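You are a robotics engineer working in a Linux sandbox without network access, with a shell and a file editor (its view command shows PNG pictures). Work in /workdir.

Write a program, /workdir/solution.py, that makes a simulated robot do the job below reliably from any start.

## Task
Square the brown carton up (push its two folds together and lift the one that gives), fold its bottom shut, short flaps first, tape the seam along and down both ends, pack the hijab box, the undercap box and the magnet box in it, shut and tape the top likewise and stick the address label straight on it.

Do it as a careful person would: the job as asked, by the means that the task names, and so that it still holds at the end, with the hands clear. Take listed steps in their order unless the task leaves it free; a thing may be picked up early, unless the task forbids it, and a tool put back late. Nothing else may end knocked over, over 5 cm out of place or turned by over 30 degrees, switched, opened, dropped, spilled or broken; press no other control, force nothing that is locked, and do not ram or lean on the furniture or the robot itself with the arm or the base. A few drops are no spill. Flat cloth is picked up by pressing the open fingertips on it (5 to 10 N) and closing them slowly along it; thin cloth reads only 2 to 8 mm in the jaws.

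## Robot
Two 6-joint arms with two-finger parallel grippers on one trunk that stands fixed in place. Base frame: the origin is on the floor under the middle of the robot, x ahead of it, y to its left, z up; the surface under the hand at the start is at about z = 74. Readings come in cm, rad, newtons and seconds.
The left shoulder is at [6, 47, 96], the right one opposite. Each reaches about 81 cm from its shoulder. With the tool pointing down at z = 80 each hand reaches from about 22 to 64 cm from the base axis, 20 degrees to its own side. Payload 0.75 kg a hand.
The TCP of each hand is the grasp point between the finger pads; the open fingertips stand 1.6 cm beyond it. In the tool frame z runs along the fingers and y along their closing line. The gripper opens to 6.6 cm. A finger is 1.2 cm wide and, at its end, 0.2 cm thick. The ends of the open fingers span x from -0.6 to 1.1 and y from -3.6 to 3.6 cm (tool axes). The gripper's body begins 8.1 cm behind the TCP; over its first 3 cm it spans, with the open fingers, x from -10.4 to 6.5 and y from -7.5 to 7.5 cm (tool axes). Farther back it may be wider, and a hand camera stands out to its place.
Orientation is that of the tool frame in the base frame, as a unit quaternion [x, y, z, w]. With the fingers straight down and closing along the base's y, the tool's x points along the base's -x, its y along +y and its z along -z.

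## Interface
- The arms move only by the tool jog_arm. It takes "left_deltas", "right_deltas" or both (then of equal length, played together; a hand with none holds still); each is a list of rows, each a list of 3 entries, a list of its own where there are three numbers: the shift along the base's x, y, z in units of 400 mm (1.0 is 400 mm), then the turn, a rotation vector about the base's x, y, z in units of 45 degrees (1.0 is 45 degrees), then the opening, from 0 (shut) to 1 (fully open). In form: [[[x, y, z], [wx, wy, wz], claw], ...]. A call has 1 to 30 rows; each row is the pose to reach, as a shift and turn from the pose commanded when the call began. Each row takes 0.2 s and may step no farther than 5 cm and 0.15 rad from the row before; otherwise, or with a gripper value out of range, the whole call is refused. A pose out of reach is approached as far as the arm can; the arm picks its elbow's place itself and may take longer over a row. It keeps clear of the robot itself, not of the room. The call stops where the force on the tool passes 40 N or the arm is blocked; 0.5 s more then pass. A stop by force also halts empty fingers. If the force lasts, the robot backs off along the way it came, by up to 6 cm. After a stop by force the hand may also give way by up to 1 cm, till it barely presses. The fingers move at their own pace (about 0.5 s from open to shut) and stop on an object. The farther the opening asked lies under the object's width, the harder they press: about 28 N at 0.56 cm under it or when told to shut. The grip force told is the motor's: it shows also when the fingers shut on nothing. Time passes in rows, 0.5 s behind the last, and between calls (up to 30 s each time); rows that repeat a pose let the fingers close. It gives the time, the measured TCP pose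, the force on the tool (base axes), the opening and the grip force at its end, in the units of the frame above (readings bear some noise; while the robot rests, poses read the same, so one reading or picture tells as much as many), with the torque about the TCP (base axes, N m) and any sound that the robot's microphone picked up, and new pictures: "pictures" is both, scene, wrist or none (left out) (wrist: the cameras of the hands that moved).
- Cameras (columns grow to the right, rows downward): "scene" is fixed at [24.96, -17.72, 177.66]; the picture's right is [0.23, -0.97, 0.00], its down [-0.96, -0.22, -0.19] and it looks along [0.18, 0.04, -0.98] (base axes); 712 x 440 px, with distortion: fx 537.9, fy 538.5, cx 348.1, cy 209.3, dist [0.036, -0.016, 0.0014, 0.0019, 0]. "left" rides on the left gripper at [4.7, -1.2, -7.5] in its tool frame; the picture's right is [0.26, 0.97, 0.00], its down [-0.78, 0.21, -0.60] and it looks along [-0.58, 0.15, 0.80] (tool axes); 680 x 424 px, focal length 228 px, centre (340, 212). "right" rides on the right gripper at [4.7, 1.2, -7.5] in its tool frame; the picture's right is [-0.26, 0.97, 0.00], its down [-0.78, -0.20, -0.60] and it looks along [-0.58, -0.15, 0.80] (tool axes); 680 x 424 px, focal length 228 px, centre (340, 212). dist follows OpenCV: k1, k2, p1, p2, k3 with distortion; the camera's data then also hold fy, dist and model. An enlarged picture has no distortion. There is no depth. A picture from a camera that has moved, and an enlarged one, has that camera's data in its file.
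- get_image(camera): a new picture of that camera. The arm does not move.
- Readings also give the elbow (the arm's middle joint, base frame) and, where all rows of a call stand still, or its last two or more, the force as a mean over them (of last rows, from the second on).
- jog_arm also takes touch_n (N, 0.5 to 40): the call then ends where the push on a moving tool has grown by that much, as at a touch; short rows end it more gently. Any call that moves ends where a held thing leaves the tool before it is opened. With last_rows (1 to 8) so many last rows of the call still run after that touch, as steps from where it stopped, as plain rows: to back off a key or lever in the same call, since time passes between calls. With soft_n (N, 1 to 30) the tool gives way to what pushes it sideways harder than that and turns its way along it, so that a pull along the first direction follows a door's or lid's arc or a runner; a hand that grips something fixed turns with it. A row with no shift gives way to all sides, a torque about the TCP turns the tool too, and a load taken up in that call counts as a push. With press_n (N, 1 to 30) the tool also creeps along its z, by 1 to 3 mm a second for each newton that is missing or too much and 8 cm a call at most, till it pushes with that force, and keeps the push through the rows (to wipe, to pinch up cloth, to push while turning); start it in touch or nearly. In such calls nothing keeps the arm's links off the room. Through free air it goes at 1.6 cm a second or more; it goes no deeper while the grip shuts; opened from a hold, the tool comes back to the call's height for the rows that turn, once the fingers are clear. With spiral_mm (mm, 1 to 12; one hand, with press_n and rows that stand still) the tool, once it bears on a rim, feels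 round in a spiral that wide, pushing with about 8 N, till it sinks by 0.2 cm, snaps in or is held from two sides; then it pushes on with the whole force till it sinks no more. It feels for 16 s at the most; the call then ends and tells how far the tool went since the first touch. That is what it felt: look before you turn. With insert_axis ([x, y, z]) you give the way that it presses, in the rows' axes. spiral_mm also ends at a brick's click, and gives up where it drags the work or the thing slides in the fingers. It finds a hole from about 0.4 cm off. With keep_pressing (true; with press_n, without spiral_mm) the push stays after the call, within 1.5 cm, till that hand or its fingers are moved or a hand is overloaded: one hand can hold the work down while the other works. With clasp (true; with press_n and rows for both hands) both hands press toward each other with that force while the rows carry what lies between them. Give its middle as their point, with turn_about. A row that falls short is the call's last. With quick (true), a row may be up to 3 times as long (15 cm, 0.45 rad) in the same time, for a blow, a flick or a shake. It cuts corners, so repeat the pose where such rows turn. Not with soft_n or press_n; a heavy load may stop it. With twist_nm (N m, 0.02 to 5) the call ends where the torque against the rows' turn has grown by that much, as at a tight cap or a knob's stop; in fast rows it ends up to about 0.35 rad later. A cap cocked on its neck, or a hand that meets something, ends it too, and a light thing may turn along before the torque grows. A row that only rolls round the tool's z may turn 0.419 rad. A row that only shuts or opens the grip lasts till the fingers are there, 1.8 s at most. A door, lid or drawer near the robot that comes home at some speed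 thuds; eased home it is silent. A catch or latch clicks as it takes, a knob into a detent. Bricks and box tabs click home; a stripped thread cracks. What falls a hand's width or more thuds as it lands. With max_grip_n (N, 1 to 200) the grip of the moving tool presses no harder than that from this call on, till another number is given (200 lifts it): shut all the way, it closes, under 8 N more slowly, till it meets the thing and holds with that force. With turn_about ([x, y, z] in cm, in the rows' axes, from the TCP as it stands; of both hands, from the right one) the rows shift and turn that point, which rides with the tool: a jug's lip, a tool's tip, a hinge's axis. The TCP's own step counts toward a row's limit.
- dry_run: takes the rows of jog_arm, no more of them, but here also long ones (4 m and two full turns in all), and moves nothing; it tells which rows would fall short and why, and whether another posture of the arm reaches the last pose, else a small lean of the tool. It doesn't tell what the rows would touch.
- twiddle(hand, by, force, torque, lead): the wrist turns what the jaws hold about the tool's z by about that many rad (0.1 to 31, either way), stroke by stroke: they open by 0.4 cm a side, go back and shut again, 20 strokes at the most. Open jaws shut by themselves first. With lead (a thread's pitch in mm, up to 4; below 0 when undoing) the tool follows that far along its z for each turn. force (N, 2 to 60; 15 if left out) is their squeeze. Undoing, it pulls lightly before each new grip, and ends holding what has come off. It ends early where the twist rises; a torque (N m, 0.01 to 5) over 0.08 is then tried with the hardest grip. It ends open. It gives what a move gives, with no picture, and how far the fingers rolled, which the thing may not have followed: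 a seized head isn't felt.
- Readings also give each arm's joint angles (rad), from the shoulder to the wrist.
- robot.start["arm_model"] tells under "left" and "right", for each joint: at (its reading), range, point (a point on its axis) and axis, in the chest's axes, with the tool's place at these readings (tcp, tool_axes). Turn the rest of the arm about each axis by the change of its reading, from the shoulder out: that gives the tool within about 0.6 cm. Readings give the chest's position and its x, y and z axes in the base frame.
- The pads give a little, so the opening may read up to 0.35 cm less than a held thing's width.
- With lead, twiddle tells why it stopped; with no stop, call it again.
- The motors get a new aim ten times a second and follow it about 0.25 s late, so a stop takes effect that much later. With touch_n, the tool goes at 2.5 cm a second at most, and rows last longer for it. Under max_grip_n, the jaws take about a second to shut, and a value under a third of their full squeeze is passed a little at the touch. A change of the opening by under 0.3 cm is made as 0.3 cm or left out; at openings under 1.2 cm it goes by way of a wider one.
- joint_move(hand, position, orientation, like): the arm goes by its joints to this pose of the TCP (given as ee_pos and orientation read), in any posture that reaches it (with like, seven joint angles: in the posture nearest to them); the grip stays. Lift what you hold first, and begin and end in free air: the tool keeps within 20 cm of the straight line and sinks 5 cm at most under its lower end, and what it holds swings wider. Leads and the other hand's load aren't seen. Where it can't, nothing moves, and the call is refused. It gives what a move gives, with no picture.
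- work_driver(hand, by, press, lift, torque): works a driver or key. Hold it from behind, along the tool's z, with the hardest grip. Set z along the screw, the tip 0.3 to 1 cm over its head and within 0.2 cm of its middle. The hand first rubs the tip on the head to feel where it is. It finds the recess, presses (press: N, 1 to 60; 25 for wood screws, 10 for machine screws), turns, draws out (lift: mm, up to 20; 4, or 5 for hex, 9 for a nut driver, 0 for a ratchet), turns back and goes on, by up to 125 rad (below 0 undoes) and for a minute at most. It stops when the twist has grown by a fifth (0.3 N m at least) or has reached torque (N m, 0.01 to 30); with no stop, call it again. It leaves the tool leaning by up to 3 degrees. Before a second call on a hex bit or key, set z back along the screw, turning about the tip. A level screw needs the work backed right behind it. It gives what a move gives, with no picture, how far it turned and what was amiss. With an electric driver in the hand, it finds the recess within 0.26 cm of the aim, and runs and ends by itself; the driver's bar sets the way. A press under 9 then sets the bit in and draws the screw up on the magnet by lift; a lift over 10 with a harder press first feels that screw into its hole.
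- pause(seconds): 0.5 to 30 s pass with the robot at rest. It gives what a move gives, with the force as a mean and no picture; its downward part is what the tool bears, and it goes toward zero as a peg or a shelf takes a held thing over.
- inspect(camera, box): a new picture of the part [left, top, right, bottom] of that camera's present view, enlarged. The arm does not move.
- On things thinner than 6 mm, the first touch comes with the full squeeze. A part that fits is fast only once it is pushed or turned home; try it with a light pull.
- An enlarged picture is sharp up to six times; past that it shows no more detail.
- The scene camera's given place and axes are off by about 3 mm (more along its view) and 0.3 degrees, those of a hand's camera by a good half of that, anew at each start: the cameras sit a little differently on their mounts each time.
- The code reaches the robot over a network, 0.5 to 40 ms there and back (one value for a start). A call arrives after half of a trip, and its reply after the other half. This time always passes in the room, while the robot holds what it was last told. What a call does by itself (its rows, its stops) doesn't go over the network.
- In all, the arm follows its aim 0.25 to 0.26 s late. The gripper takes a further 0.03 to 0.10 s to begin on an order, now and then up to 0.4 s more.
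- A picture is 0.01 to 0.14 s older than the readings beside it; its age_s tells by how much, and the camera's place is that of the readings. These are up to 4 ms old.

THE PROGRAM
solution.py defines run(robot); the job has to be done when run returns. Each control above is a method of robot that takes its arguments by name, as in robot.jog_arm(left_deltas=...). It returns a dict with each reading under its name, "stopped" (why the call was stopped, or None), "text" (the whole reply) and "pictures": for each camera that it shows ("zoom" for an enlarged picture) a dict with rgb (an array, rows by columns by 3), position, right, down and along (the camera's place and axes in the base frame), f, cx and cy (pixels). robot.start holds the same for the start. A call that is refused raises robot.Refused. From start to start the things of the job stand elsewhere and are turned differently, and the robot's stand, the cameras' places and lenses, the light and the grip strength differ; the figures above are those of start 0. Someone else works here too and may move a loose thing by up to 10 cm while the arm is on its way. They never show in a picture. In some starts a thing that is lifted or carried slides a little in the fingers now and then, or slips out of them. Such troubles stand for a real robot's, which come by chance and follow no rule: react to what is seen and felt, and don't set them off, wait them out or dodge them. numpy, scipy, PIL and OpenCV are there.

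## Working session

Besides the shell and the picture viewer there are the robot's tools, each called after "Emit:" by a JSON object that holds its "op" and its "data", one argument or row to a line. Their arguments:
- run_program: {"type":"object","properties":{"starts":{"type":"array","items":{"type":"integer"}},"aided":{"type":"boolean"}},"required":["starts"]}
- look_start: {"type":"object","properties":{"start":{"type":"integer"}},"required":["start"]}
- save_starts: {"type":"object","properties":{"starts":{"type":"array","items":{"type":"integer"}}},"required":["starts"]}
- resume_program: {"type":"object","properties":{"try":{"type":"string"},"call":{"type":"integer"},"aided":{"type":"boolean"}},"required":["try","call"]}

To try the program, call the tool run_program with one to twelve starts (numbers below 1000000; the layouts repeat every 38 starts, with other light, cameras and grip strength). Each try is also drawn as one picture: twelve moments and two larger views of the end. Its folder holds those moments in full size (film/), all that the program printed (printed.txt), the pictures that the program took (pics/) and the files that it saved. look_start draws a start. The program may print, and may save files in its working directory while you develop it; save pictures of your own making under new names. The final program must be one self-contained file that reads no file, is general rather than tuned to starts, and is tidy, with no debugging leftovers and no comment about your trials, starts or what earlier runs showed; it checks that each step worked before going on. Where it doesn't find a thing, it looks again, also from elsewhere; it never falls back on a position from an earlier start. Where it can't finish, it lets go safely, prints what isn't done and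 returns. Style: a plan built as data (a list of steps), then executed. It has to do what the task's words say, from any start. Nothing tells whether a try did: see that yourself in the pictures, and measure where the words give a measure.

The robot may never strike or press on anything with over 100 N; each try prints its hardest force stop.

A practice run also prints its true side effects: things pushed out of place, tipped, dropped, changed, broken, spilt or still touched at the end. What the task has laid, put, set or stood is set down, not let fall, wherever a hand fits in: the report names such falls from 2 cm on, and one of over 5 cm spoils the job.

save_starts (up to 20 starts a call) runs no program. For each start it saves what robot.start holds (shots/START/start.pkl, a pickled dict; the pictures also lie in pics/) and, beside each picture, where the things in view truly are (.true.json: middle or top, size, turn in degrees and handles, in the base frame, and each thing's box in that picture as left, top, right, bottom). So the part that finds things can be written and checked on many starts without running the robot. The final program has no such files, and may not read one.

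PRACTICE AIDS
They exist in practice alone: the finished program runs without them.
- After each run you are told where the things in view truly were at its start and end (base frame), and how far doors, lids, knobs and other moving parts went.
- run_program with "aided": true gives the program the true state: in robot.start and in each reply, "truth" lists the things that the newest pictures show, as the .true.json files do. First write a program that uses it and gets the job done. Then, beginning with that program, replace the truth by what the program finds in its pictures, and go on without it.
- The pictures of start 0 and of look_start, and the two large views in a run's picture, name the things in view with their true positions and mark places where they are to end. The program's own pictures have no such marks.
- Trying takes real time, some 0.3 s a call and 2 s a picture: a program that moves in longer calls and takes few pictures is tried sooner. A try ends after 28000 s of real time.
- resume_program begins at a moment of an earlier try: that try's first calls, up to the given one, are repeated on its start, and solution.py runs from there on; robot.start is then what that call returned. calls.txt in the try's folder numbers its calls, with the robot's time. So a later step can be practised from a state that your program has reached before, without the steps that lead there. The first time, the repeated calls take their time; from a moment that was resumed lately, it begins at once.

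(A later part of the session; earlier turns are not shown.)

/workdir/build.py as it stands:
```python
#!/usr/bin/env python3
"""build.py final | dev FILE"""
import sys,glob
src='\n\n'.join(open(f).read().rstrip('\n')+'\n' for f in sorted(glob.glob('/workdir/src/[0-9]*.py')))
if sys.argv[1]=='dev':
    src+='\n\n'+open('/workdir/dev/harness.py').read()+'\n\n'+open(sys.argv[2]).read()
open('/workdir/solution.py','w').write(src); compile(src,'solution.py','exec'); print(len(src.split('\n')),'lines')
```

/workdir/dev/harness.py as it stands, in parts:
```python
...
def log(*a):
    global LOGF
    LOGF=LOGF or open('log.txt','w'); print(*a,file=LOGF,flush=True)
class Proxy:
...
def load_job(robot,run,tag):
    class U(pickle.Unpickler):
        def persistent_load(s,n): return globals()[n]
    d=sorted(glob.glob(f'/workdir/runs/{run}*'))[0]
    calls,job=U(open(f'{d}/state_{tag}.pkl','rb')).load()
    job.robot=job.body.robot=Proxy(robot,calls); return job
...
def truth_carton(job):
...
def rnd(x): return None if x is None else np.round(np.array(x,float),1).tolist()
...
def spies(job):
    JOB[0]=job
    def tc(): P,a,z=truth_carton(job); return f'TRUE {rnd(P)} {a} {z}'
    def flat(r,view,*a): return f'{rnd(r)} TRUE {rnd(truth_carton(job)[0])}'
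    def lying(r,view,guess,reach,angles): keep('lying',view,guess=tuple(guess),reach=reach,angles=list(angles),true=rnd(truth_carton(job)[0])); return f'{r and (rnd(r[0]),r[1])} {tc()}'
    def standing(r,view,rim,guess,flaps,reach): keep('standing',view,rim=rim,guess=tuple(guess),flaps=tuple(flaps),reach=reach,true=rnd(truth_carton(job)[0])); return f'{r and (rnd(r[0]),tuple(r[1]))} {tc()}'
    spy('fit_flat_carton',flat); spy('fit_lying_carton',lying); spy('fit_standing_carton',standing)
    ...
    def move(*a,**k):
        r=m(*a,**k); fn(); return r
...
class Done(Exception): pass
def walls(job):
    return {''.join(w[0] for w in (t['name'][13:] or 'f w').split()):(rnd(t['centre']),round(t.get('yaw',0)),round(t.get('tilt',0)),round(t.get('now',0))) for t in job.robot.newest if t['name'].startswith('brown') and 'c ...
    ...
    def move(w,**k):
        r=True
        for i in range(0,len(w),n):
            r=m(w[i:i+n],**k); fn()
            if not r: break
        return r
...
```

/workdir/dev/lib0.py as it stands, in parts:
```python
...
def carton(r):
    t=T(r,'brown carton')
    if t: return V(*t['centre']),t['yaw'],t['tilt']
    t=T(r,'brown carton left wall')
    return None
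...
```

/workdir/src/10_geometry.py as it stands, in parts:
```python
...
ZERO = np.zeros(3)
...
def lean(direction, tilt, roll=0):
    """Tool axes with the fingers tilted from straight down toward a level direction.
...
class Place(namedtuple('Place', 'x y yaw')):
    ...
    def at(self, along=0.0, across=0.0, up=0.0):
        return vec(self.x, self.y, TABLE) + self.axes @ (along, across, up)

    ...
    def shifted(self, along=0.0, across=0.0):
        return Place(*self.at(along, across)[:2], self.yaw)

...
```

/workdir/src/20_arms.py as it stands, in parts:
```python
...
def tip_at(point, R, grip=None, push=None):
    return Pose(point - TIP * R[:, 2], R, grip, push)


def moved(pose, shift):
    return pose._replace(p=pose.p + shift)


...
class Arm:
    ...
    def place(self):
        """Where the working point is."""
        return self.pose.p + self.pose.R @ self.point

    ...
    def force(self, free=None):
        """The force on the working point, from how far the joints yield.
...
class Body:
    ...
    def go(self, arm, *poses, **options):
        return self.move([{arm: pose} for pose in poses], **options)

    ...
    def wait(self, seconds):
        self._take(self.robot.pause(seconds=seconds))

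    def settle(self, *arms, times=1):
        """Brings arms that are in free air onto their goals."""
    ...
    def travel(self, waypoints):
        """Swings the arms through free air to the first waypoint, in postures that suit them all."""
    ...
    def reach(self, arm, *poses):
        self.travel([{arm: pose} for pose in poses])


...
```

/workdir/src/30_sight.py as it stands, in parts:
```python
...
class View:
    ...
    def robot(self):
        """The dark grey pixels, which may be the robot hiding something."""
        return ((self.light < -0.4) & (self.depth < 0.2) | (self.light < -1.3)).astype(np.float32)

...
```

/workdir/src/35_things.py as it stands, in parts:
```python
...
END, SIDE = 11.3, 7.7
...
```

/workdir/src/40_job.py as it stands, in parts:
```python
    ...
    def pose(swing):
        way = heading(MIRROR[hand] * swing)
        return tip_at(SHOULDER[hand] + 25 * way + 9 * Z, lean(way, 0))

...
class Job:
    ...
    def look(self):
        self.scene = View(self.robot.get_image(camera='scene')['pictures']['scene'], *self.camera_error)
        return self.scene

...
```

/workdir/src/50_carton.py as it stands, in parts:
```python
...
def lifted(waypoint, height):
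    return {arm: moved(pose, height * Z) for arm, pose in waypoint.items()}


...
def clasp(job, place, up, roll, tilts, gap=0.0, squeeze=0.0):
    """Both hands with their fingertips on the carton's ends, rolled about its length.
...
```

Emit:
{"op": "resume_program", "data": {
  "try": "081_start22",
  "call": 136,
  "aided": true
}}

```text
start 22: the program ran to its end; ended at 271 s after 32 calls; force stops 0; side effects: none; picture: runs/083_start22/film.png
truly, at the start (base frame, cm): brown carton middle [38.6, -7.2, 74.2], turned -85.0 degrees; hijab box middle [48.9, 30.0, 75.9], turned -92.0 degrees; brown carton inside top [34.2, -7.5, 81.8], turned -85.0 degrees; undercap box middle [47.6, 11.6, 75.7], turned 17.0 degrees; magnet box middle [34.1, 22.8, 75.3], turned -104.0 degrees; address label middle [60.0, 24.3, 81.5], turned -60.0 degrees; rung bracket middle [38.3, 40.5, 76.1], turned -90.0 degrees; brown carton left bottom flap middle [29.9, -4.4, 74.8], turned to 0.0 degrees (shut 90.0, open 0.0); brown carton front bottom flap middle [29.8, -7.9, 74.2], turned to 0.0 degrees (shut 90.0, open 0.0); rung bracket middle [44.1, 40.5, 76.1], turned -86.0 degrees; brown carton left wall middle [38.4, -3.7, 74.8], turned to 2.0 degrees (shut 90.0, open 0.0); rung bracket middle [32.5, 40.5, 76.1], turned -94.0 degrees; rung bracket middle [49.9, 40.5, 76.1], turned -94.0 degrees; brown carton back bottom flap middle [31.0, -22.8, 75.1], turned to 0.0 degrees (shut 90.0, open 0.0); brown carton back wall middle [39.9, -22.1, 75.1], turned to 178.0 degrees (shut 90.0, open 0.0); rung middle [46.5, 45.7, 75.9], turned 0.0 degrees
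truly, at the end (base frame, cm): brown carton middle [41.6, -14.7, 77.5], turned -86.0 degrees; hijab box middle [49.7, 34.2, 75.9], turned -163.0 degrees; undercap box middle [33.8, 34.2, 75.7], turned 47.0 degrees; magnet box middle [34.1, 22.8, 75.3], turned -104.0 degrees; address label middle [60.0, 24.3, 81.5], turned -60.0 degrees; brown carton left wall middle [40.8, -3.0, 88.4], turned to 116.6 degrees (shut 90.0, open 0.0); brown carton left bottom flap middle [32.3, -3.5, 88.4], turned to -0.0 degrees (shut 90.0, open 0.0); brown carton right wall middle [42.1, -24.3, 81.8], turned to 116.6 degrees (shut 90.0, open 0.0); brown carton left top flap middle [49.3, -2.5, 88.4], turned to -0.0 degrees (shut 90.0, open 0.0); brown carton back wall middle [41.4, -12.5, 92.7], turned to 63.4 degrees (shut 90.0, open 0.0); brown carton right bottom flap middle [33.7, -24.8, 81.8], turned to 0.0 degrees (shut 90.0, open 0.0); brown carton back bottom flap middle [32.5, -13.1, 92.7], turned to 0.0 degrees (shut 90.0, open 0.0); brown carton right top flap middle [50.6, -23.7, 81.8], turned to 0.0 degrees (shut 90.0, open 0.0); brown carton back top flap middle [50.3, -12.0, 92.7], turned to 0.0 degrees (shut 90.0, open 0.0); brown carton front bottom flap middle [32.7, -15.3, 77.6], turned to 0.7 degrees (shut 90.0, open 0.0); brown carton front top flap middle [50.4, -14.2, 77.5], turned to 0.4 degrees (shut 90.0, open 0.0)
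truly, parts that move: brown carton left bottom flap turns from 90 (shut) to 0 (open) degrees: 0 at the start, 0 to 0 on the way, -0 at the end; brown carton front bottom flap turns from 90 (shut) to 0 (open) degrees: 0 at the start, 0 to 0.8 on the way, 0.7 at the end; brown carton left wall turns from 90 (shut) to 0 (open) degrees: 2 at the start, 2 to 125.1 on the way, 116.6 at the end; brown carton back bottom flap turns from 90 (shut) to 0 (open) degrees: 0 at the start, 0 to 0 on the way, 0 at the end; brown carton back wall turns from 90 (shut) to 0 (open) degrees: 178 at the start, 54.9 to 178 on the way, 63.4 at the end; brown carton right bottom flap turns from 90 (shut) to 0 (open) degrees: 0 at the start, 0 to 0 on the way, 0 at the end; brown carton right wall turns from 90 (shut) to 0 (open) degrees: 92.6 at the start, 92.1 to 125.1 on the way, 116.6 at the end; brown carton right top flap turns from 90 (shut) to 0 (open) degrees: 0 at the start, 0 to 0 on the way, 0 at the end
```

```bash
cd /workdir; ./lg "" 300; ls dev/x_*; grep -n "def " dev/x_*.py | head -70
```

```text
/workdir/runs/083_start22
7.8820424012090005
144 256.1 [[40.3, -1.1, 81.9], [41.6, -24.1, 82.1]] [[0.8, 5.3, -1.3], [1.4, -7.1, -0.5]] ([40.3, -1.4, 81.9], 0, 0, 92) ([42.1, -23.7, 81.9], 0, 0, 92)
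146 261.7 [[40.4, -1.1, 82.0], [41.7, -24.2, 82.1]] [[0.7, 5.7, -0.2], [1.5, -7.4, -0.1]] ([40.3, -1.4, 81.9], 0, 0, 92) ([42.1, -23.7, 81.9], 0, 0, 92)
148 262.5 [[40.3, -1.1, 82.0], [41.7, -24.1, 82.7]] [[-0.0, 7.6, 0.9], [1.0, -8.4, 1.0]] ([40.3, -1.4, 81.9], 0, 0, 92) ([42.1, -23.7, 81.9], 0, 0, 92)
150 263.3 [[40.2, -1.1, 82.5], [41.7, -24.1, 83.3]] [[0.6, 6.4, 0.6], [1.4, -8.1, 0.8]] ([40.3, -1.4, 81.8], 0, 0, 93) ([42.1, -23.7, 81.9], 0, 0, 93)
152 264.1 [[40.1, -1.2, 83.0], [41.6, -24.0, 83.9]] [[0.4, 6.3, 1.2], [0.6, -8.1, 1.3]] ([40.3, -1.5, 83.1], 0, 0, 101) ([42.1, -23.8, 81.8], 0, 0, 101)
154 264.9 [[38.4, -2.5, 83.9], [40.6, -22.5, 84.4]] [[0.3, 0.0, -0.7], [0.2, -1.3, -0.8]] ([40.4, -1.5, 88.2], 0, 0, 124) ([42.1, -22.8, 81.6], 0, 0, 124)
156 265.8 [[38.4, -2.6, 85.0], [40.6, -22.3, 85.3]] [[-0.6, 1.7, 0.5], [0.5, -0.6, -1.4]] ([40.4, -1.8, 88.7], 0, 0, 125) ([42.1, -22.9, 81.6], 0, 0, 125)
158 266.6 [[38.5, -2.5, 85.7], [40.5, -22.2, 86.4]] [[0.1, 0.6, -2.1], [0.2, -0.2, -1.1]] ([40.2, -2.0, 88.6], 0, 0, 125) ([42.1, -23.1, 81.6], 0, 0, 125)
160 267.4 [[38.5, -2.5, 85.7], [40.5, -22.2, 86.4]] [[0.1, 0.7, -2.1], [0.2, -0.2, -1.1]] ([40.2, -2.0, 88.6], 0, 0, 125) ([42.1, -23.1, 81.6], 0, 0, 125)
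162 268.2 [[38.5, -2.5, 85.8], [40.5, -22.2, 86.4]] [[0.4, 0.2, -2.0], [0.2, -0.2, -1.2]] ([40.2, -2.0, 88.6], 0, 0, 125) ([42.1, -23.1, 81.6], 0, 0, 125)
164 269.0 [[38.5, -2.6, 85.8], [40.5, -22.2, 86.4]] [[0.6, -0.3, -2.7], [0.2, -0.2, -1.1]] ([40.2, -2.0, 88.7], 0, 0, 125) ([42.1, -23.1, 81.6], 0, 0, 125)
166 269.8 [[38.5, -2.6, 87.9], [40.5, -22.2, 88.2]] [[-0.0, 0.8, -1.4], [0.4, -0.3, -0.8]] ([40.3, -2.5, 89.4], 0, 0, 125) ([42.1, -23.3, 81.7], 0, 0, 125)
168 270.6 [[38.5, -2.6, 90.0], [40.3, -22.2, 90.4]] [[0.4, 0.1, -2.1], [0.3, -0.2, -0.4]] ([40.8, -3.0, 88.5], 0, 0, 117) ([42.1, -24.3, 81.8], 0, 0, 117)
dev/x_flap.py
dev/x_gun.py
dev/x_open.py
dev/x_pack.py
dev/x_tape.py
dev/x_work.py
dev/x_flap.py:2:def sc(d): return math.sin(math.radians(d)),math.cos(math.radians(d))
dev/x_flap.py:3:def standing(r):
dev/x_flap.py:17:def short(c,u,zh,th,r=5.3,clear=.3):
dev/x_flap.py:23:def up(w,d): return {h:(w[h][0]+d,)+tuple(w[h][1:]) for h in w}
dev/x_flap.py:24:def long_(c,u,zh,th,r=5.5,clear=.5):
dev/x_flap.py:30:def crease_pose(c,u,zh,inw,upw,g=1,tilt=20,off=3):
dev/x_flap.py:35:def crease(b,c,u,zh,angle=150):
dev/x_flap.py:43:def fold_long(b,c,u,zh):
dev/x_gun.py:3:def gframe(yaw): return np.column_stack([hd(yaw),hd(yaw+90),Z])
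dev/x_gun.py:4:def hold_in_gun(tilt,a=-5): return V(a,-1.8,-.3),lean(X,tilt)
dev/x_gun.py:5:def use_frame(u,beta):
dev/x_gun.py:8:def tool_at(roller,Rg,hold,ROLLER=ROLLER): return roller+Rg@(hold[0]-ROLLER),Rg@hold[1]
dev/x_gun.py:9:def swing(b,h,p,R,n=12,**kw):
dev/x_gun.py:12:def gun(r):
dev/x_gun.py:14:def take_gun(b,G,yaw,H):
dev/x_gun.py:21:def hold_flaps(b,c,u,zt,s=-6,F=10):
dev/x_gun.py:25:def roller_now(b,H):
dev/x_gun.py:27:def carry(b,H,ws,**kw):
dev/x_gun.py:34:def roller_true(r,n):
dev/x_gun.py:39:def local(c,u,zt,p): n=np.cross(Z,u); return V((p-c)@u,(p-c)@n,p[2]-zt).round(1)
dev/x_gun.py:40:def gstate(b,H,zt,tag=''):
dev/x_open.py:2:def rep(b,tag):
dev/x_open.py:5:def square(b,tops=(135,)):
dev/x_open.py:30:def home(b):
dev/x_open.py:32:def parts(r):
dev/x_open.py:37:def show(r,tag=''):
dev/x_open.py:39:def clasp(m,u,ph,pre,t0=25,off=0):
dev/x_open.py:45:def both(b,ws,**kw): return b.play({h:[w[h] for w in ws] for h in HANDS},**kw)
dev/x_open.py:46:def standup(b,r,to):
dev/x_pack.py:2:def cl3(m,u,ph,gap=0,F=0,t=8):
dev/x_pack.py:7:def flip(b,c,u,to):
dev/x_pack.py:18:def cl3(m,u,ph,gap=0,F=0,t=8,g=.3):
dev/x_pack.py:23:def squeeze(b,pose,u,want):
dev/x_pack.py:31:def flip(b,c,u,to):
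dev/x_pack.py:42:def shift(b,c,u,to,u2,z,want=6):
dev/x_pack.py:50:def tops(r): return {''.join(w[0] for w in k.split()):t['now'] for k,t in parts(r).items() if 'top' in k}
dev/x_pack.py:51:def crease(b,c,u,zh,plan):
dev/x_pack.py:53:    def P(inw,upw,F=0,Fz=0,g=1):
dev/x_tape.py:3:    def __init__(s,b,H,c,u,zt,off):
dev/x_tape.py:5:    def W(s,x,z,be,fu=0,fz=0): return (s.c+(s.zt-74)*Z+(V(x,0,z)-s.off)@s.M,use_frame(s.u,be),fu*s.u+fz*Z)
dev/x_tape.py:6:    def at(s): return s.M@(roller_now(s.b,s.H)-s.c-(s.zt-74)*Z)+s.off
dev/x_tape.py:7:    def F(s): return s.M@feel(s.b,'right','defl')-s.zero
dev/x_tape.py:8:    def give(s,d):
dev/x_tape.py:11:    def mv(s,*ws,tag='',**kw):
dev/x_tape.py:14:    def press(s,x,z,be,fu,fz,tol=1.2,tries=3,tag=''):
dev/x_tape.py:22:    def true(s,tag=''): gstate(s.b,s.H,s.zt,tag)
dev/x_tape.py:23:    def zoom(s): r=look(s.b); zoom_scene(s.b.r,r['pictures']['scene'],s.c+(s.zt-74)*Z,12)
dev/x_tape.py:25:def feel(b,h,none=None):
dev/x_tape.py:32:    def F(s): return s.M@feel(s.b,'right',s.n)-s.zero
dev/x_tape.py:33:    def to(s,p,be,f,tag=''):
dev/x_tape.py:35:    def lay(s,p,be,nrm,F=6,tries=3,tag='',tol=1.3):
dev/x_tape.py:41:    def corner(s,t,nrm,F=6):
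dev/x_tape.py:47:def run_tape(g,bn=-25,bf=63):
dev/x_tape.py:64:def put_gun(b,G,yaw,H):
dev/x_work.py:3:def cl(m,u,ph,gap=0,F=0,t0=8):
dev/x_work.py:8:def standup(b,c,u,to,u2):
dev/x_work.py:19:def crease(b,c,u,zh,angle=147):
dev/x_work.py:21:    def P(inw,upw,F=0,Fz=0,g=1):
dev/x_work.py:29:def long2(c,u,zh,th,F=0,r=5.5):
dev/x_work.py:35:def fold_long(b,c,u,zh):
dev/x_work.py:42:def flipped(tilt=14,a=-3.7): return V(a,-1.8,-.3),lean(X,tilt,180)
dev/x_work.py:43:def swingq(b,h,q1,n=14,**kw):
dev/x_work.py:45:def take_gun2(b,G,yaw,H):
dev/x_work.py:54:def staged(b,h,q1,**kw):
dev/x_work.py:59:def give(b,h,d):
dev/x_work.py:61:def shove(b,poses,F0,Fmax,tol=.7,tries=3,**kw):
dev/x_work.py:73:def long2(c,u,zh,th,F=0,r=5.6):
dev/x_work.py:79:def fold_long(b,c,u,zh):
dev/x_work.py:86:def posture(h,poses):
dev/x_work.py:96:def jline(h,qs,step=4.,turn=.13):
```

```bash
cd /workdir; sed -n 1,18p dev/x_work.py; sed -n 18,41p dev/x_pack.py; cat > dev/r5.py <<'E'
def run(robot):
    job=load_job(robot,'081','136'); spies(job); body=job.body
    def fn(tag):
        job.look(); w=walls(job); log(tag,job.robot.calls,[rnd(a.place()) for a in job.body.arms],[rnd(a.force()) for a in job.body.arms],w.get('lw'),w.get('rw'))
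    start=job.carton.shifted(0,-1)
    body.travel([lifted(clasp(job,start,8,0,(22,22),gap=5),16),clasp(job,start,8,0,(0,0),gap=2)])
    for t in (8,0,15,-8,22):
        job.look(); start=truth_carton(job)[0] or start
        up=9.5 if t<0 else 8
        body.move([clasp(job,start,up,0,(t,t),gap=2)]); body.settle(*body.arms)
        body.move([clasp(job,start,up,0,(t,t)),clasp(job,start,up,0,(t,t),squeeze=5)],speed=1); fn(f'tilt {t} squeezed')
        body.move([clasp(job,start,up+2,0,(t,t),squeeze=5)],speed=1); fn('   lifted')
        body.wait(3); fn('   waited')
        body.move([clasp(job,start,up,0,(t,t),squeeze=5),clasp(job,start,up,0,(t,t)),clasp(job,start,up,0,(t,t),gap=2)],speed=1)
E
python build.py dev dev/r5.py
```

```text
from x_gun import *
O=0*Z
def cl(m,u,ph,gap=0,F=0,t0=8):
    o={}
    for h,d in(('left',u),('right',-u)):
        R=rot(-u,ph)@lean(d,90-t0*math.cos(math.radians(ph))); o[h]=(m-(11.35+gap)*d-1.6*R[:,2],R,1,F*d)
    return o
def standup(b,c,u,to,u2):
    m=c+8.3*Z
    both(b,[cl(m+14*Z,u,0,6),cl(m,u,0,2)],free=True); b.settle()
    both(b,[cl(m,u,0),cl(m,u,0,F=6)],speed=1); b.report()
    hi=to+17*Z
    both(b,[cl(m+8*Z,u,0,F=6),cl(hi,u2,0,F=6)],speed=2); show(look(b),'lift')
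    both(b,[cl(hi,u2,ph,F=6) for ph in range(10,91,10)]); show(look(b),'turned')
    lo=to+12.5*Z
    both(b,[cl(lo,u2,90,F=6)],speed=1); b.report()
    both(b,[cl(lo,u2,90),cl(lo,u2,90,3)],speed=1); show(look(b),'let go')
    both(b,[cl(lo+15*Z,u2,0,9,t0=40)])
def cl3(m,u,ph,gap=0,F=0,t=8,g=.3):
    o={}
    for h,d in(('left',u),('right',-u)):
        R=rot(np.cross(Z,d),t*abs(math.cos(math.radians(ph))))@rot(-u,ph)@lean(d,90); o[h]=(m-(11.35+gap)*d-1.6*R[:,2],R,g,F*d)
    return o
def squeeze(b,pose,u,want):
    F=want
    for h in HANDS: b.point[h]=1.6*Z
    for k in range(4):
        both(b,[pose(F)],speed=1); f=(feel(b,'right')@u-feel(b,'left')@u)/2; print('  squeeze',round(F,1),[feel(b,h).round(1) for h in HANDS])
        F=np.clip(F+1.1*(want-f),0,want+6)
        if abs(want-f)<1: break
    return F
def flip(b,c,u,to):
    m=c+11.6*Z; hi=to+17.5*Z; lo=to+6.3*Z
    A=[cl3(m+17*Z,u,180,7,t=25),cl3(m+3*Z,u,180,4,t=16),cl3(m,u,180,2,t=12)]; C=lambda F:[cl3(hi,u,ph,F=F,t=12) for ph in range(180,-1,-10)]
    begin(b,A+C(0)); both(b,A[1:],free=True); b.settle()
    both(b,[cl3(m,u,180,t=12)],speed=1); F=squeeze(b,lambda F:cl3(m,u,180,F=F,t=12),u,8); C=C(F)
    both(b,C[:1],speed=2); show(look(b),'lift')
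    both(b,C[1:10]); show(look(b),'half'); print([feel(b,h).round(1) for h in HANDS]); both(b,C[10:]); show(look(b),'turned'); print([feel(b,h).round(1) for h in HANDS])
    both(b,[cl3(lo+1.5*Z,u,0,F=F,t=12)],speed=1.5); show(look(b),'low')
    both(b,[cl3(lo,u,0,F=F,t=12)],speed=1); show(look(b),'low')
    both(b,[cl3(lo,u,0,t=12),cl3(lo,u,0,3,t=12)],speed=1); show(look(b),'let go')
    both(b,[cl3(lo+20*Z,u,0,7,t=30)]); home(b)
2311 lines
```

Emit:
{"op": "resume_program", "data": {
  "try": "081_start22",
  "call": 136,
  "aided": true
}}

```text
start 22: the program ran to its end; ended at 302 s after 53 calls; force stops 0; side effects: none; picture: runs/084_start22/film.png
truly, at the start (base frame, cm): brown carton middle [38.6, -7.2, 74.2], turned -85.0 degrees; hijab box middle [48.9, 30.0, 75.9], turned -92.0 degrees; brown carton inside top [34.2, -7.5, 81.8], turned -85.0 degrees; undercap box middle [47.6, 11.6, 75.7], turned 17.0 degrees; magnet box middle [34.1, 22.8, 75.3], turned -104.0 degrees; address label middle [60.0, 24.3, 81.5], turned -60.0 degrees; rung bracket middle [38.3, 40.5, 76.1], turned -90.0 degrees; brown carton left bottom flap middle [29.9, -4.4, 74.8], turned to 0.0 degrees (shut 90.0, open 0.0); brown carton front bottom flap middle [29.8, -7.9, 74.2], turned to 0.0 degrees (shut 90.0, open 0.0); rung bracket middle [44.1, 40.5, 76.1], turned -86.0 degrees; brown carton left wall middle [38.4, -3.7, 74.8], turned to 2.0 degrees (shut 90.0, open 0.0); rung bracket middle [32.5, 40.5, 76.1], turned -94.0 degrees; rung bracket middle [49.9, 40.5, 76.1], turned -94.0 degrees; brown carton back bottom flap middle [31.0, -22.8, 75.1], turned to 0.0 degrees (shut 90.0, open 0.0); brown carton back wall middle [39.9, -22.1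, 75.1], turned to 178.0 degrees (shut 90.0, open 0.0); rung middle [46.5, 45.7, 75.9], turned 0.0 degrees
truly, at the end (base frame, cm): brown carton middle [42.0, -12.3, 74.2], turned -83.0 degrees; hijab box middle [49.7, 34.2, 75.9], turned -163.0 degrees; brown carton inside top [37.6, -12.9, 81.8], turned -83.0 degrees; undercap box middle [33.8, 34.2, 75.7], turned 47.0 degrees; magnet box middle [34.1, 22.8, 75.3], turned -104.0 degrees; address label middle [60.0, 24.3, 81.5], turned -60.0 degrees; brown carton left wall middle [40.7, -1.5, 81.9], turned to 88.0 degrees (shut 90.0, open 0.0); brown carton right wall middle [43.5, -23.7, 81.9], turned to 88.0 degrees (shut 90.0, open 0.0); brown carton right bottom flap middle [35.1, -24.8, 81.8], turned to 0.0 degrees (shut 90.0, open 0.0); brown carton left top flap middle [49.1, -0.4, 81.9], turned to -0.0 degrees (shut 90.0, open 0.0); brown carton left bottom flap middle [32.2, -2.6, 81.9], turned to -0.0 degrees (shut 90.0, open 0.0); brown carton right top flap middle [51.9, -22.6, 81.8], turned to 0.0 degrees (shut 90.0, open 0.0); brown carton back wall middle [42.1, -12.9, 89.5], turned to 92.0 degrees (shut 90.0, open 0.0); brown carton back bottom flap middle [33.3, -14.0, 89.5], turned to 0.0 degrees (shut 90.0, open 0.0); brown carton back top flap middle [50.9, -11.7, 89.5], turned to 0.0 degrees (shut 90.0, open 0.0); brown carton front top flap middle [50.9, -11.2, 74.2], turned to 0.4 degrees (shut 90.0, open 0.0)
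truly, parts that move: brown carton left bottom flap turns from 90 (shut) to 0 (open) degrees: 0 at the start, 0 to 0 on the way, -0 at the end; brown carton front bottom flap turns from 90 (shut) to 0 (open) degrees: 0 at the start, 0 to 0.8 on the way, 0.7 at the end; brown carton left wall turns from 90 (shut) to 0 (open) degrees: 2 at the start, 2 to 92.6 on the way, 88 at the end; brown carton back bottom flap turns from 90 (shut) to 0 (open) degrees: 0 at the start, 0 to 0 on the way, 0 at the end; brown carton back wall turns from 90 (shut) to 0 (open) degrees: 178 at the start, 87.4 to 178 on the way, 92 at the end; brown carton right bottom flap turns from 90 (shut) to 0 (open) degrees: 0 at the start, 0 to 0 on the way, 0 at the end; brown carton right wall turns from 90 (shut) to 0 (open) degrees: 92.6 at the start, 87 to 92.6 on the way, 88 at the end; brown carton right top flap turns from 90 (shut) to 0 (open) degrees: 0 at the start, 0 to 0 on the way, 0 at the end
```

```bash
cd /workdir; ./lg "" 300
```

```text
/workdir/runs/084_start22
tilt 8 squeezed 144 [[40.8, -1.6, 81.9], [42.4, -24.5, 81.8]] [[0.7, 3.0, -1.3], [1.3, -4.8, -1.4]] ([40.6, -1.8, 81.9], 0, 0, 92) ([42.2, -24.1, 81.9], 0, 0, 92)
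   lifted 146 [[40.6, -1.6, 83.1], [42.4, -24.5, 83.9]] [[-0.0, 4.1, -1.2], [0.7, -5.1, -0.1]] ([40.4, -1.8, 83.1], 0, 0, 92) ([42.2, -24.1, 83.8], 0, 0, 92)
   waited 148 [[40.5, -1.5, 83.2], [42.3, -24.5, 83.9]] [[0.1, 3.9, -1.3], [0.6, -5.1, 0.0]] ([40.4, -1.8, 83.2], 0, 0, 92) ([42.2, -24.1, 83.9], 0, 0, 92)
tilt 0 squeezed 154 [[40.5, -1.8, 82.0], [42.5, -24.7, 81.7]] [[-0.6, 5.7, 0.3], [1.1, -5.7, -1.1]] ([40.6, -1.9, 81.9], 0, 0, 90) ([42.6, -24.2, 81.9], 0, 0, 90)
   lifted 156 [[40.3, -1.6, 83.0], [42.3, -24.5, 83.4]] [[-0.5, 5.5, 0.2], [1.3, -4.7, -1.5]] ([40.4, -1.8, 82.9], 0, 0, 88) ([42.5, -24.0, 83.5], 0, 0, 88)
   waited 158 [[40.2, -1.6, 83.0], [42.3, -24.5, 83.4]] [[-0.5, 5.5, 0.2], [1.3, -4.6, -1.5]] ([40.4, -1.8, 83.0], 0, 0, 88) ([42.5, -24.0, 83.5], 0, 0, 88)
tilt 15 squeezed 164 [[40.8, -1.6, 82.4], [43.1, -24.5, 82.2]] [[-0.0, 5.0, -0.4], [1.2, -5.9, -0.6]] ([40.8, -1.8, 81.9], 0, 0, 88) ([42.9, -24.0, 81.9], 0, 0, 88)
   lifted 166 [[40.8, -1.5, 83.6], [43.1, -24.4, 84.4]] [[0.5, 4.0, -0.9], [0.8, -6.0, 0.5]] ([40.7, -1.7, 83.1], 0, 0, 87) ([42.9, -24.0, 84.1], 0, 0, 87)
   waited 168 [[40.7, -1.5, 83.6], [43.0, -24.5, 84.5]] [[0.3, 4.2, -1.2], [0.3, -6.3, 0.9]] ([40.6, -1.7, 83.1], 0, 0, 87) ([42.9, -24.0, 84.2], 0, 0, 87)
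tilt -8 squeezed 174 [[40.6, -1.1, 83.4], [43.1, -24.2, 83.5]] [[-0.9, 6.7, -0.9], [1.4, -6.4, -1.7]] ([40.9, -1.4, 81.9], 0, 0, 87) ([43.0, -23.7, 81.9], 0, 0, 87)
   lifted 176 [[40.4, -1.2, 84.3], [43.1, -24.2, 85.1]] [[-0.2, 5.1, -1.7], [1.2, -6.2, -2.0]] ([40.7, -1.4, 82.8], 0, 0, 88) ([42.9, -23.7, 83.4], 0, 0, 88)
   waited 178 [[40.3, -1.2, 84.4], [43.1, -24.2, 85.1]] [[-0.3, 5.3, -1.8], [1.4, -6.1, -2.1]] ([40.6, -1.4, 82.8], 0, 0, 88) ([42.9, -23.7, 83.5], 0, 0, 88)
tilt 22 squeezed 184 [[40.8, -1.1, 82.5], [43.5, -24.1, 82.1]] [[0.1, 4.9, -0.7], [2.0, -4.8, -1.1]] ([40.7, -1.4, 81.9], 0, 0, 89) ([43.5, -23.6, 81.9], 0, 0, 89)
   lifted 186 [[40.9, -1.2, 83.9], [43.5, -24.1, 84.2]] [[0.2, 4.6, -0.4], [1.4, -5.6, -0.0]] ([40.7, -1.4, 81.9], 0, 0, 89) ([43.4, -23.6, 81.9], 0, 0, 89)
   waited 188 [[40.8, -1.1, 83.9], [43.4, -24.1, 84.3]] [[0.1, 4.8, -0.3], [1.5, -5.6, -0.1]] ([40.7, -1.4, 81.9], 0, 0, 89) ([43.4, -23.6, 81.9], 0, 0, 89)
```

```bash
cd /workdir; cat > dev/r5.py <<'E'
def run(robot):
    job=load_job(robot,'081','136'); spies(job); body=job.body
    def fn(tag):
        job.look(); w=walls(job); log(tag,[round(a.place()[2],1) for a in job.body.arms],[round(math.degrees(math.asin(-a.pose.R[2,2]))) for a in body.arms],[rnd(a.force()[1]) for a in job.body.arms],w.get('lw'),w.get('rw'))
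    start=job.carton.shifted(0,-1)
    for roll,ts in ((0,(17,19,21)),(180,(-12,-16,-20,-24,-30,-38))):
        body.travel([lifted(clasp(job,start,8,roll,(ts[0],)*2,gap=5),16),clasp(job,start,8,roll,(ts[-1],)*2,gap=2)])
        for t in ts:
            job.look(); start=truth_carton(job)[0] or start
            up=9
            c=lambda up,**k: clasp(job,start,up,roll,(t,t),**k)
            body.move([c(up,gap=2)]); body.settle(*body.arms)
            body.move([c(up),c(up,squeeze=4.5)],speed=1)
            body.move([c(up+2,squeeze=4.5)],speed=1); fn(f'{t} lifted')
            body.move([c(up,squeeze=4.5),c(up),c(up,gap=2)],speed=1)
        body.move([lifted(c(up,gap=5),16)])
E
python build.py dev dev/r5.py
```

```text
2313 lines
```

Emit:
{"op": "resume_program", "data": {
  "try": "081_start22",
  "call": 136,
  "aided": true
}}

```text
start 22: the program ran to its end; ended at 314 s after 70 calls; force stops 0; side effects: none; picture: runs/085_start22/film.png
truly, at the start (base frame, cm): brown carton middle [38.6, -7.2, 74.2], turned -85.0 degrees; hijab box middle [48.9, 30.0, 75.9], turned -92.0 degrees; brown carton inside top [34.2, -7.5, 81.8], turned -85.0 degrees; undercap box middle [47.6, 11.6, 75.7], turned 17.0 degrees; magnet box middle [34.1, 22.8, 75.3], turned -104.0 degrees; address label middle [60.0, 24.3, 81.5], turned -60.0 degrees; rung bracket middle [38.3, 40.5, 76.1], turned -90.0 degrees; brown carton left bottom flap middle [29.9, -4.4, 74.8], turned to 0.0 degrees (shut 90.0, open 0.0); brown carton front bottom flap middle [29.8, -7.9, 74.2], turned to 0.0 degrees (shut 90.0, open 0.0); rung bracket middle [44.1, 40.5, 76.1], turned -86.0 degrees; brown carton left wall middle [38.4, -3.7, 74.8], turned to 2.0 degrees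 (shut 90.0, open 0.0); rung bracket middle [32.5, 40.5, 76.1], turned -94.0 degrees; rung bracket middle [49.9, 40.5, 76.1], turned -94.0 degrees; brown carton back bottom flap middle [31.0, -22.8, 75.1], turned to 0.0 degrees (shut 90.0, open 0.0); brown carton back wall middle [39.9, -22.1, 75.1], turned to 178.0 degrees (shut 90.0, open 0.0); rung middle [46.5, 45.7, 75.9], turned 0.0 degrees
truly, at the end (base frame, cm): brown carton middle [39.0, 7.3, 74.2], turned -78.0 degrees; hijab box middle [49.7, 34.2, 75.9], turned -163.0 degrees; brown carton inside top [34.7, 6.3, 81.8], turned -78.0 degrees; undercap box middle [33.8, 34.2, 75.7], turned 47.0 degrees; magnet box middle [34.1, 22.8, 75.3], turned -104.0 degrees; address label middle [60.0, 24.3, 81.5], turned -60.0 degrees; brown carton left wall middle [37.5, 14.6, 81.0], turned to 61.1 degrees (shut 90.0, open 0.0); brown carton back wall middle [40.5, 0.2, 87.7], turned to 118.9 degrees (shut 90.0, open 0.0); brown carton right wall middle [42.1, -7.2, 80.9], turned to 61.1 degrees (shut 90.0, open 0.0); brown carton left top flap middle [45.8, 16.4, 81.0], turned to -0.0 degrees (shut 90.0, open 0.0); brown carton back bottom flap middle [31.9, -1.7, 87.7], turned to 0.0 degrees (shut 90.0, open 0.0); brown carton back top flap middle [49.2, 2.0, 87.7], turned to 0.0 degrees (shut 90.0, open 0.0); brown carton left bottom flap middle [29.2, 12.9, 81.0], turned to -0.0 degrees (shut 90.0, open 0.0); brown carton right bottom flap middle [33.8, -9.0, 80.8], turned to 0.0 degrees (shut 90.0, open 0.0); brown carton right top flap middle [50.4, -5.4, 80.8], turned to 0.0 degrees (shut 90.0, open 0.0); brown carton front top flap middle [47.7, 9.1, 74.2], turned to 0.4 degrees (shut 90.0, open 0.0)
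truly, parts that move: brown carton left bottom flap turns from 90 (shut) to 0 (open) degrees: 0 at the start, 0 to 0 on the way, -0 at the end; brown carton front bottom flap turns from 90 (shut) to 0 (open) degrees: 0 at the start, 0 to 0.8 on the way, 0.7 at the end; brown carton left wall turns from 90 (shut) to 0 (open) degrees: 2 at the start, 2 to 92.6 on the way, 61.1 at the end; brown carton back bottom flap turns from 90 (shut) to 0 (open) degrees: 0 at the start, 0 to 0 on the way, 0 at the end; brown carton back wall turns from 90 (shut) to 0 (open) degrees: 178 at the start, 87.4 to 178 on the way, 118.9 at the end; brown carton right bottom flap turns from 90 (shut) to 0 (open) degrees: 0 at the start, 0 to 0 on the way, 0 at the end; brown carton right wall turns from 90 (shut) to 0 (open) degrees: 92.6 at the start, 52.7 to 92.6 on the way, 61.1 at the end; brown carton right top flap turns from 90 (shut) to 0 (open) degrees: 0 at the start, 0 to 0 on the way, 0 at the end
```

```bash
cd /workdir; ./lg "" 300
```

```text
/workdir/runs/085_start22
17 lifted [np.float64(84.2), np.float64(85.0)] [17, 17] [4.0, -5.2] ([40.4, -1.8, 83.1], 0, 0, 91) ([42.2, -24.1, 84.0], 0, 0, 91)
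19 lifted [np.float64(85.0), np.float64(85.1)] [19, 18] [5.5, -5.0] ([40.3, -1.8, 81.9], 0, 0, 89) ([42.7, -24.0, 81.9], 0, 0, 89)
21 lifted [np.float64(84.9), np.float64(85.4)] [21, 21] [6.0, -5.8] ([40.2, -1.5, 81.9], 0, 0, 89) ([43.0, -23.7, 81.9], 0, 0, 89)
-12 lifted [np.float64(84.1), np.float64(85.0)] [13, 12] [5.3, -5.6] ([40.3, -1.3, 83.1], 0, 0, 88) ([43.3, -23.4, 84.0], 0, 0, 88)
-16 lifted [np.float64(84.7), np.float64(85.1)] [16, 15] [4.3, -6.1] ([40.3, -0.7, 83.1], 0, 0, 81) ([43.6, -22.8, 84.1], 0, 0, 81)
-20 lifted [np.float64(85.4), np.float64(85.2)] [19, 19] [-0.2, -1.3] ([39.8, 1.2, 81.5], 0, 0, 58) ([43.2, -20.2, 86.6], 0, 0, 58)
-24 lifted [np.float64(84.8), np.float64(85.3)] [24, 23] [-0.2, -0.8] ([39.3, 3.5, 81.7], 0, 0, 57) ([42.7, -17.2, 89.2], 0, 0, 57)
-30 lifted [np.float64(85.5), np.float64(85.3)] [29, 29] [1.1, -0.7] ([38.4, 7.7, 81.6], 0, 0, 57) ([42.3, -13.4, 88.0], 0, 0, 57)
-38 lifted [np.float64(85.5), np.float64(85.2)] [37, 36] [0.3, 0.3] ([37.5, 13.1, 81.5], 0, 0, 53) ([41.9, -7.9, 87.8], 0, 0, 53)
```

```bash
cd /workdir; cat > dev/r5.py <<'E'
def run(robot):
    job=load_job(robot,'081','136'); spies(job); body=job.body
    def fn(tag):
        job.look(); w=walls(job); log(tag,[round(float(a.place()[2]),1) for a in job.body.arms],[round(math.degrees(math.asin(-a.pose.R[2,2]))) for a in body.arms],[rnd(a.force()[1]) for a in job.body.arms],w.get('lw'),w.get('rw'))
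    start=job.carton.shifted(0,-1)
    def c(up,t,gap=0,squeeze=0):
        w=clasp(job,start,up,0,(8,8),gap,squeeze)
        w[job.left]=tip_at(start.at(-END-.05-gap,0,up),lean(start.u,90-t,-90),0,squeeze*start.u); return w
    body.travel([lifted(c(9,15,gap=5),16),c(9,50,gap=2)])
    for t in (12,20,28,36,45,55):
            job.look(); start=truth_carton(job)[0] or start
            up=9
            body.move([c(up,t,gap=2)]); body.settle(*body.arms)
            body.move([c(up,t),c(up,t,squeeze=4)],speed=1)
            body.move([c(up+2,t,squeeze=4)],speed=1); fn(f'{t} lifted')
            body.move([c(up,t,squeeze=4),c(up,t),c(up,t,gap=2)],speed=1)
E
python build.py dev dev/r5.py
```

```text
2313 lines
```

Emit:
{"op": "resume_program", "data": {
  "try": "081_start22",
  "call": 136,
  "aided": true
}}

```text
start 22: the program ran to its end; ended at 284 s after 43 calls; force stops 0; side effects: none; picture: runs/086_start22/film.png
truly, at the start (base frame, cm): brown carton middle [38.6, -7.2, 74.2], turned -85.0 degrees; hijab box middle [48.9, 30.0, 75.9], turned -92.0 degrees; brown carton inside top [34.2, -7.5, 81.8], turned -85.0 degrees; undercap box middle [47.6, 11.6, 75.7], turned 17.0 degrees; magnet box middle [34.1, 22.8, 75.3], turned -104.0 degrees; address label middle [60.0, 24.3, 81.5], turned -60.0 degrees; rung bracket middle [38.3, 40.5, 76.1], turned -90.0 degrees; brown carton left bottom flap middle [29.9, -4.4, 74.8], turned to 0.0 degrees (shut 90.0, open 0.0); brown carton front bottom flap middle [29.8, -7.9, 74.2], turned to 0.0 degrees (shut 90.0, open 0.0); rung bracket middle [44.1, 40.5, 76.1], turned -86.0 degrees; brown carton left wall middle [38.4, -3.7, 74.8], turned to 2.0 degrees (shut 90.0, open 0.0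); rung bracket middle [32.5, 40.5, 76.1], turned -94.0 degrees; rung bracket middle [49.9, 40.5, 76.1], turned -94.0 degrees; brown carton back bottom flap middle [31.0, -22.8, 75.1], turned to 0.0 degrees (shut 90.0, open 0.0); brown carton back wall middle [39.9, -22.1, 75.1], turned to 178.0 degrees (shut 90.0, open 0.0); rung middle [46.5, 45.7, 75.9], turned 0.0 degrees
truly, at the end (base frame, cm): brown carton middle [34.5, 7.4, 74.2], turned -74.0 degrees; hijab box middle [49.7, 34.2, 75.9], turned -163.0 degrees; brown carton inside top [30.2, 6.2, 81.8], turned -74.0 degrees; undercap box middle [33.8, 34.2, 75.7], turned 47.0 degrees; magnet box middle [33.9, 23.2, 75.3], turned -104.0 degrees; address label middle [60.0, 24.3, 81.5], turned -60.0 degrees; brown carton right wall middle [37.6, -3.7, 81.9], turned to 87.4 degrees (shut 90.0, open 0.0); brown carton left wall middle [31.6, 17.8, 81.9], turned to 87.4 degrees (shut 90.0, open 0.0); brown carton right bottom flap middle [29.5, -6.0, 81.8], turned to 0.0 degrees (shut 90.0, open 0.0); brown carton left top flap middle [39.8, 20.1, 81.9], turned to -0.0 degrees (shut 90.0, open 0.0); brown carton left bottom flap middle [23.4, 15.5, 81.9], turned to -0.0 degrees (shut 90.0, open 0.0); brown carton right top flap middle [45.8, -1.4, 81.8], turned to 0.0 degrees (shut 90.0, open 0.0); brown carton back wall middle [34.7, 6.8, 89.5], turned to 92.6 degrees (shut 90.0, open 0.0); brown carton back top flap middle [43.2, 9.2, 89.5], turned to 0.0 degrees (shut 90.0, open 0.0); brown carton back bottom flap middle [26.1, 4.4, 89.5], turned to 0.0 degrees (shut 90.0, open 0.0); brown carton front bottom flap middle [26.0, 5.0, 74.2], turned to 0.7 degrees (shut 90.0, open 0.0)
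truly, parts that move: brown carton left bottom flap turns from 90 (shut) to 0 (open) degrees: 0 at the start, 0 to 0 on the way, -0 at the end; brown carton front bottom flap turns from 90 (shut) to 0 (open) degrees: 0 at the start, 0 to 0.8 on the way, 0.7 at the end; brown carton left wall turns from 90 (shut) to 0 (open) degrees: 2 at the start, 2 to 92.6 on the way, 87.4 at the end; brown carton back bottom flap turns from 90 (shut) to 0 (open) degrees: 0 at the start, 0 to 0 on the way, 0 at the end; brown carton back wall turns from 90 (shut) to 0 (open) degrees: 178 at the start, 87.4 to 178 on the way, 92.6 at the end; brown carton right bottom flap turns from 90 (shut) to 0 (open) degrees: 0 at the start, 0 to 0 on the way, 0 at the end; brown carton right wall turns from 90 (shut) to 0 (open) degrees: 92.6 at the start, 61 to 92.6 on the way, 87.4 at the end; brown carton right top flap turns from 90 (shut) to 0 (open) degrees: 0 at the start, 0 to 0 on the way, 0 at the end
```

```bash
cd /workdir; ./lg "" 300; cat dev/t25.py
```

```text
/workdir/runs/086_start22
12 lifted [84.2, 84.9] [12, 8] [3.8, -5.0] ([40.4, -1.8, 83.2], 0, 0, 90) ([42.2, -24.1, 83.9], 0, 0, 90)
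20 lifted [85.2, 84.7] [19, 8] [3.7, -2.9] ([39.8, -1.0, 81.6], 0, 0, 68) ([42.1, -23.1, 83.8], 0, 0, 68)
28 lifted [84.9, 84.8] [27, 8] [3.4, -3.7] ([38.0, 4.0, 81.7], 0, 0, 72) ([41.4, -18.0, 83.7], 0, 0, 72)
36 lifted [85.3, 84.5] [35, 8] [2.8, -3.0] ([35.8, 8.9, 81.7], 0, 0, 72) ([40.0, -13.0, 83.2], 0, 0, 72)
45 lifted [85.1, 84.6] [45, 8] [-2.0, -3.9] ([33.5, 13.3, 81.8], 0, 0, 75) ([38.9, -8.3, 83.2], 0, 0, 75)
55 lifted [85.0, 84.5] [55, 8] [4.6, -4.3] ([31.6, 17.7, 83.9], 0, 0, 87) ([37.7, -3.8, 83.3], 0, 0, 87)
from load import *
class J: left='left'; right='right'; room=Room(); flaps=OPEN
def ease(ws): return {h:best_posture(h,[w[h] for w in ws])[1] for h in ws[0]}
def crease(j,P):
    at=lambda inward,up: each_side(j,lambda side: tip_at(P.at(0,3,j.rim-.35+up)+(inward-END+.2)*side*P.u,lean(P.n,20)))
    return [at(-7,10),at(1.4,-2.8)]
def flip(j,P):
    def hold(up,roll,**o):
        t=TURNING_TILT*sin_cos(roll)[1]; return clasp(j,P._replace(yaw=P.yaw-10*sin_cos(roll)[0]),up,roll+TURNING_ROLL,(t,t),**o)
    return [hold(27,180,gap=5),hold(10.8,180,gap=2)]+[hold(18.5,r) for r in range(180,-1,-15)]+[hold(6.2,0,gap=3),hold(24,0,gap=5)]
f=lambda d:' '.join(f'{v:5.2f}' for v in d.values())
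if __name__=='__main__':
  for P in[Place(x,y,-42-.3*x) for x,y in((38,-4),(37,-6),(36,-8),(37,-8),(42,-4),(42,-6))]:
    j=J(); j.carton=P; o=f'{P.x} {P.y}'
    for j.rim in(BOTTOM_UP,UPRIGHT):
        o+='|cr '+f(ease(crease(j,P)))+' lg '+f(ease([on_long_flaps(j,-36*(j.rim<12),1,3.5)]+[on_long_flaps(j,a,1) for a in(0,45,90)]))+f" gun {best_posture('right',seam_path(P,j.rim+.2))[1]:5.2f} h {best_posture('left',holding_paths(P,j.rim+.2))[1]:5.2f}"
    o+='|sp '+f(ease([on_long_flaps(j,0,-1,3.5),on_long_flaps(j,-76,-1)]))+'|flip '+f(ease(flip(j,P)))+' set '+f(ease([clasp(j,P,13,90,(20,-20),gap=3),clasp(j,P,31,90,(20,-20),gap=5)]))
    print(o)
    for b,lev in zip(BOXES,(.35,4.15,7.55)):
        h=on_box(b,packing_grasp(b)); h=Pose(h.p-TABLE*Z,h.R); path=packing_path(j,b,h,lev)
        L=[P.local(outer_points(p._replace(grip=1))) for p in path]
        print('     ',b.name[0],f"{best_posture('left',path)[1]:.2f}",'lam',[round(math.degrees(math.asin(abs(p.R[2,1])))) for p in path[::2]],'smin',np.round([l[l[:,2]<18.2][:,0].min(initial=0) for l in L],1),'end',round(path[-1].R[:,2]@P.n,1))
    print('      R spread',postures('right',on_long_flaps(j,-76,-1)['right'])[0])
```

```bash
cd /workdir; cat > dev/r5.py <<'E'
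def run(robot):
    job=load_job(robot,'080','95'); spies(job); body=job.body; arm=job.right
    def P(): job.look(); return truth_carton(job)[0]
    for t,roll in ((5,0),(14,0),(28,0),(28,90),(45,90),(60,90)):
        p=P(); R=lean(-p.u,t,roll); pose=tip_at(p.at(7.5,0,1.1),R,0)
        body.reach(arm,moved(pose,5*Z),pose); body.settle(arm)
        body.go(arm,pose,pose._replace(push=-6*Z),speed=1); o=[]; p=P(); h=arm.place()
        for sh in (-3*p.u,0*Z,3*p.n,0*Z):
            body.go(arm,moved(pose,sh)._replace(push=-6*Z),speed=.8); q=P(); g=arm.place()
            o.append((rnd(((g-h)@p.axes)[:2]),rnd(((q.at(7.5)-p.at(7.5))@p.axes)[:2]),rnd(arm.force()@p.axes))); p,h=q,g
        log(t,roll,*o)
        body.go(arm,moved(pose,5*Z)._replace(push=ZERO))
E
python build.py dev dev/r5.py
```

```text
2309 lines
```

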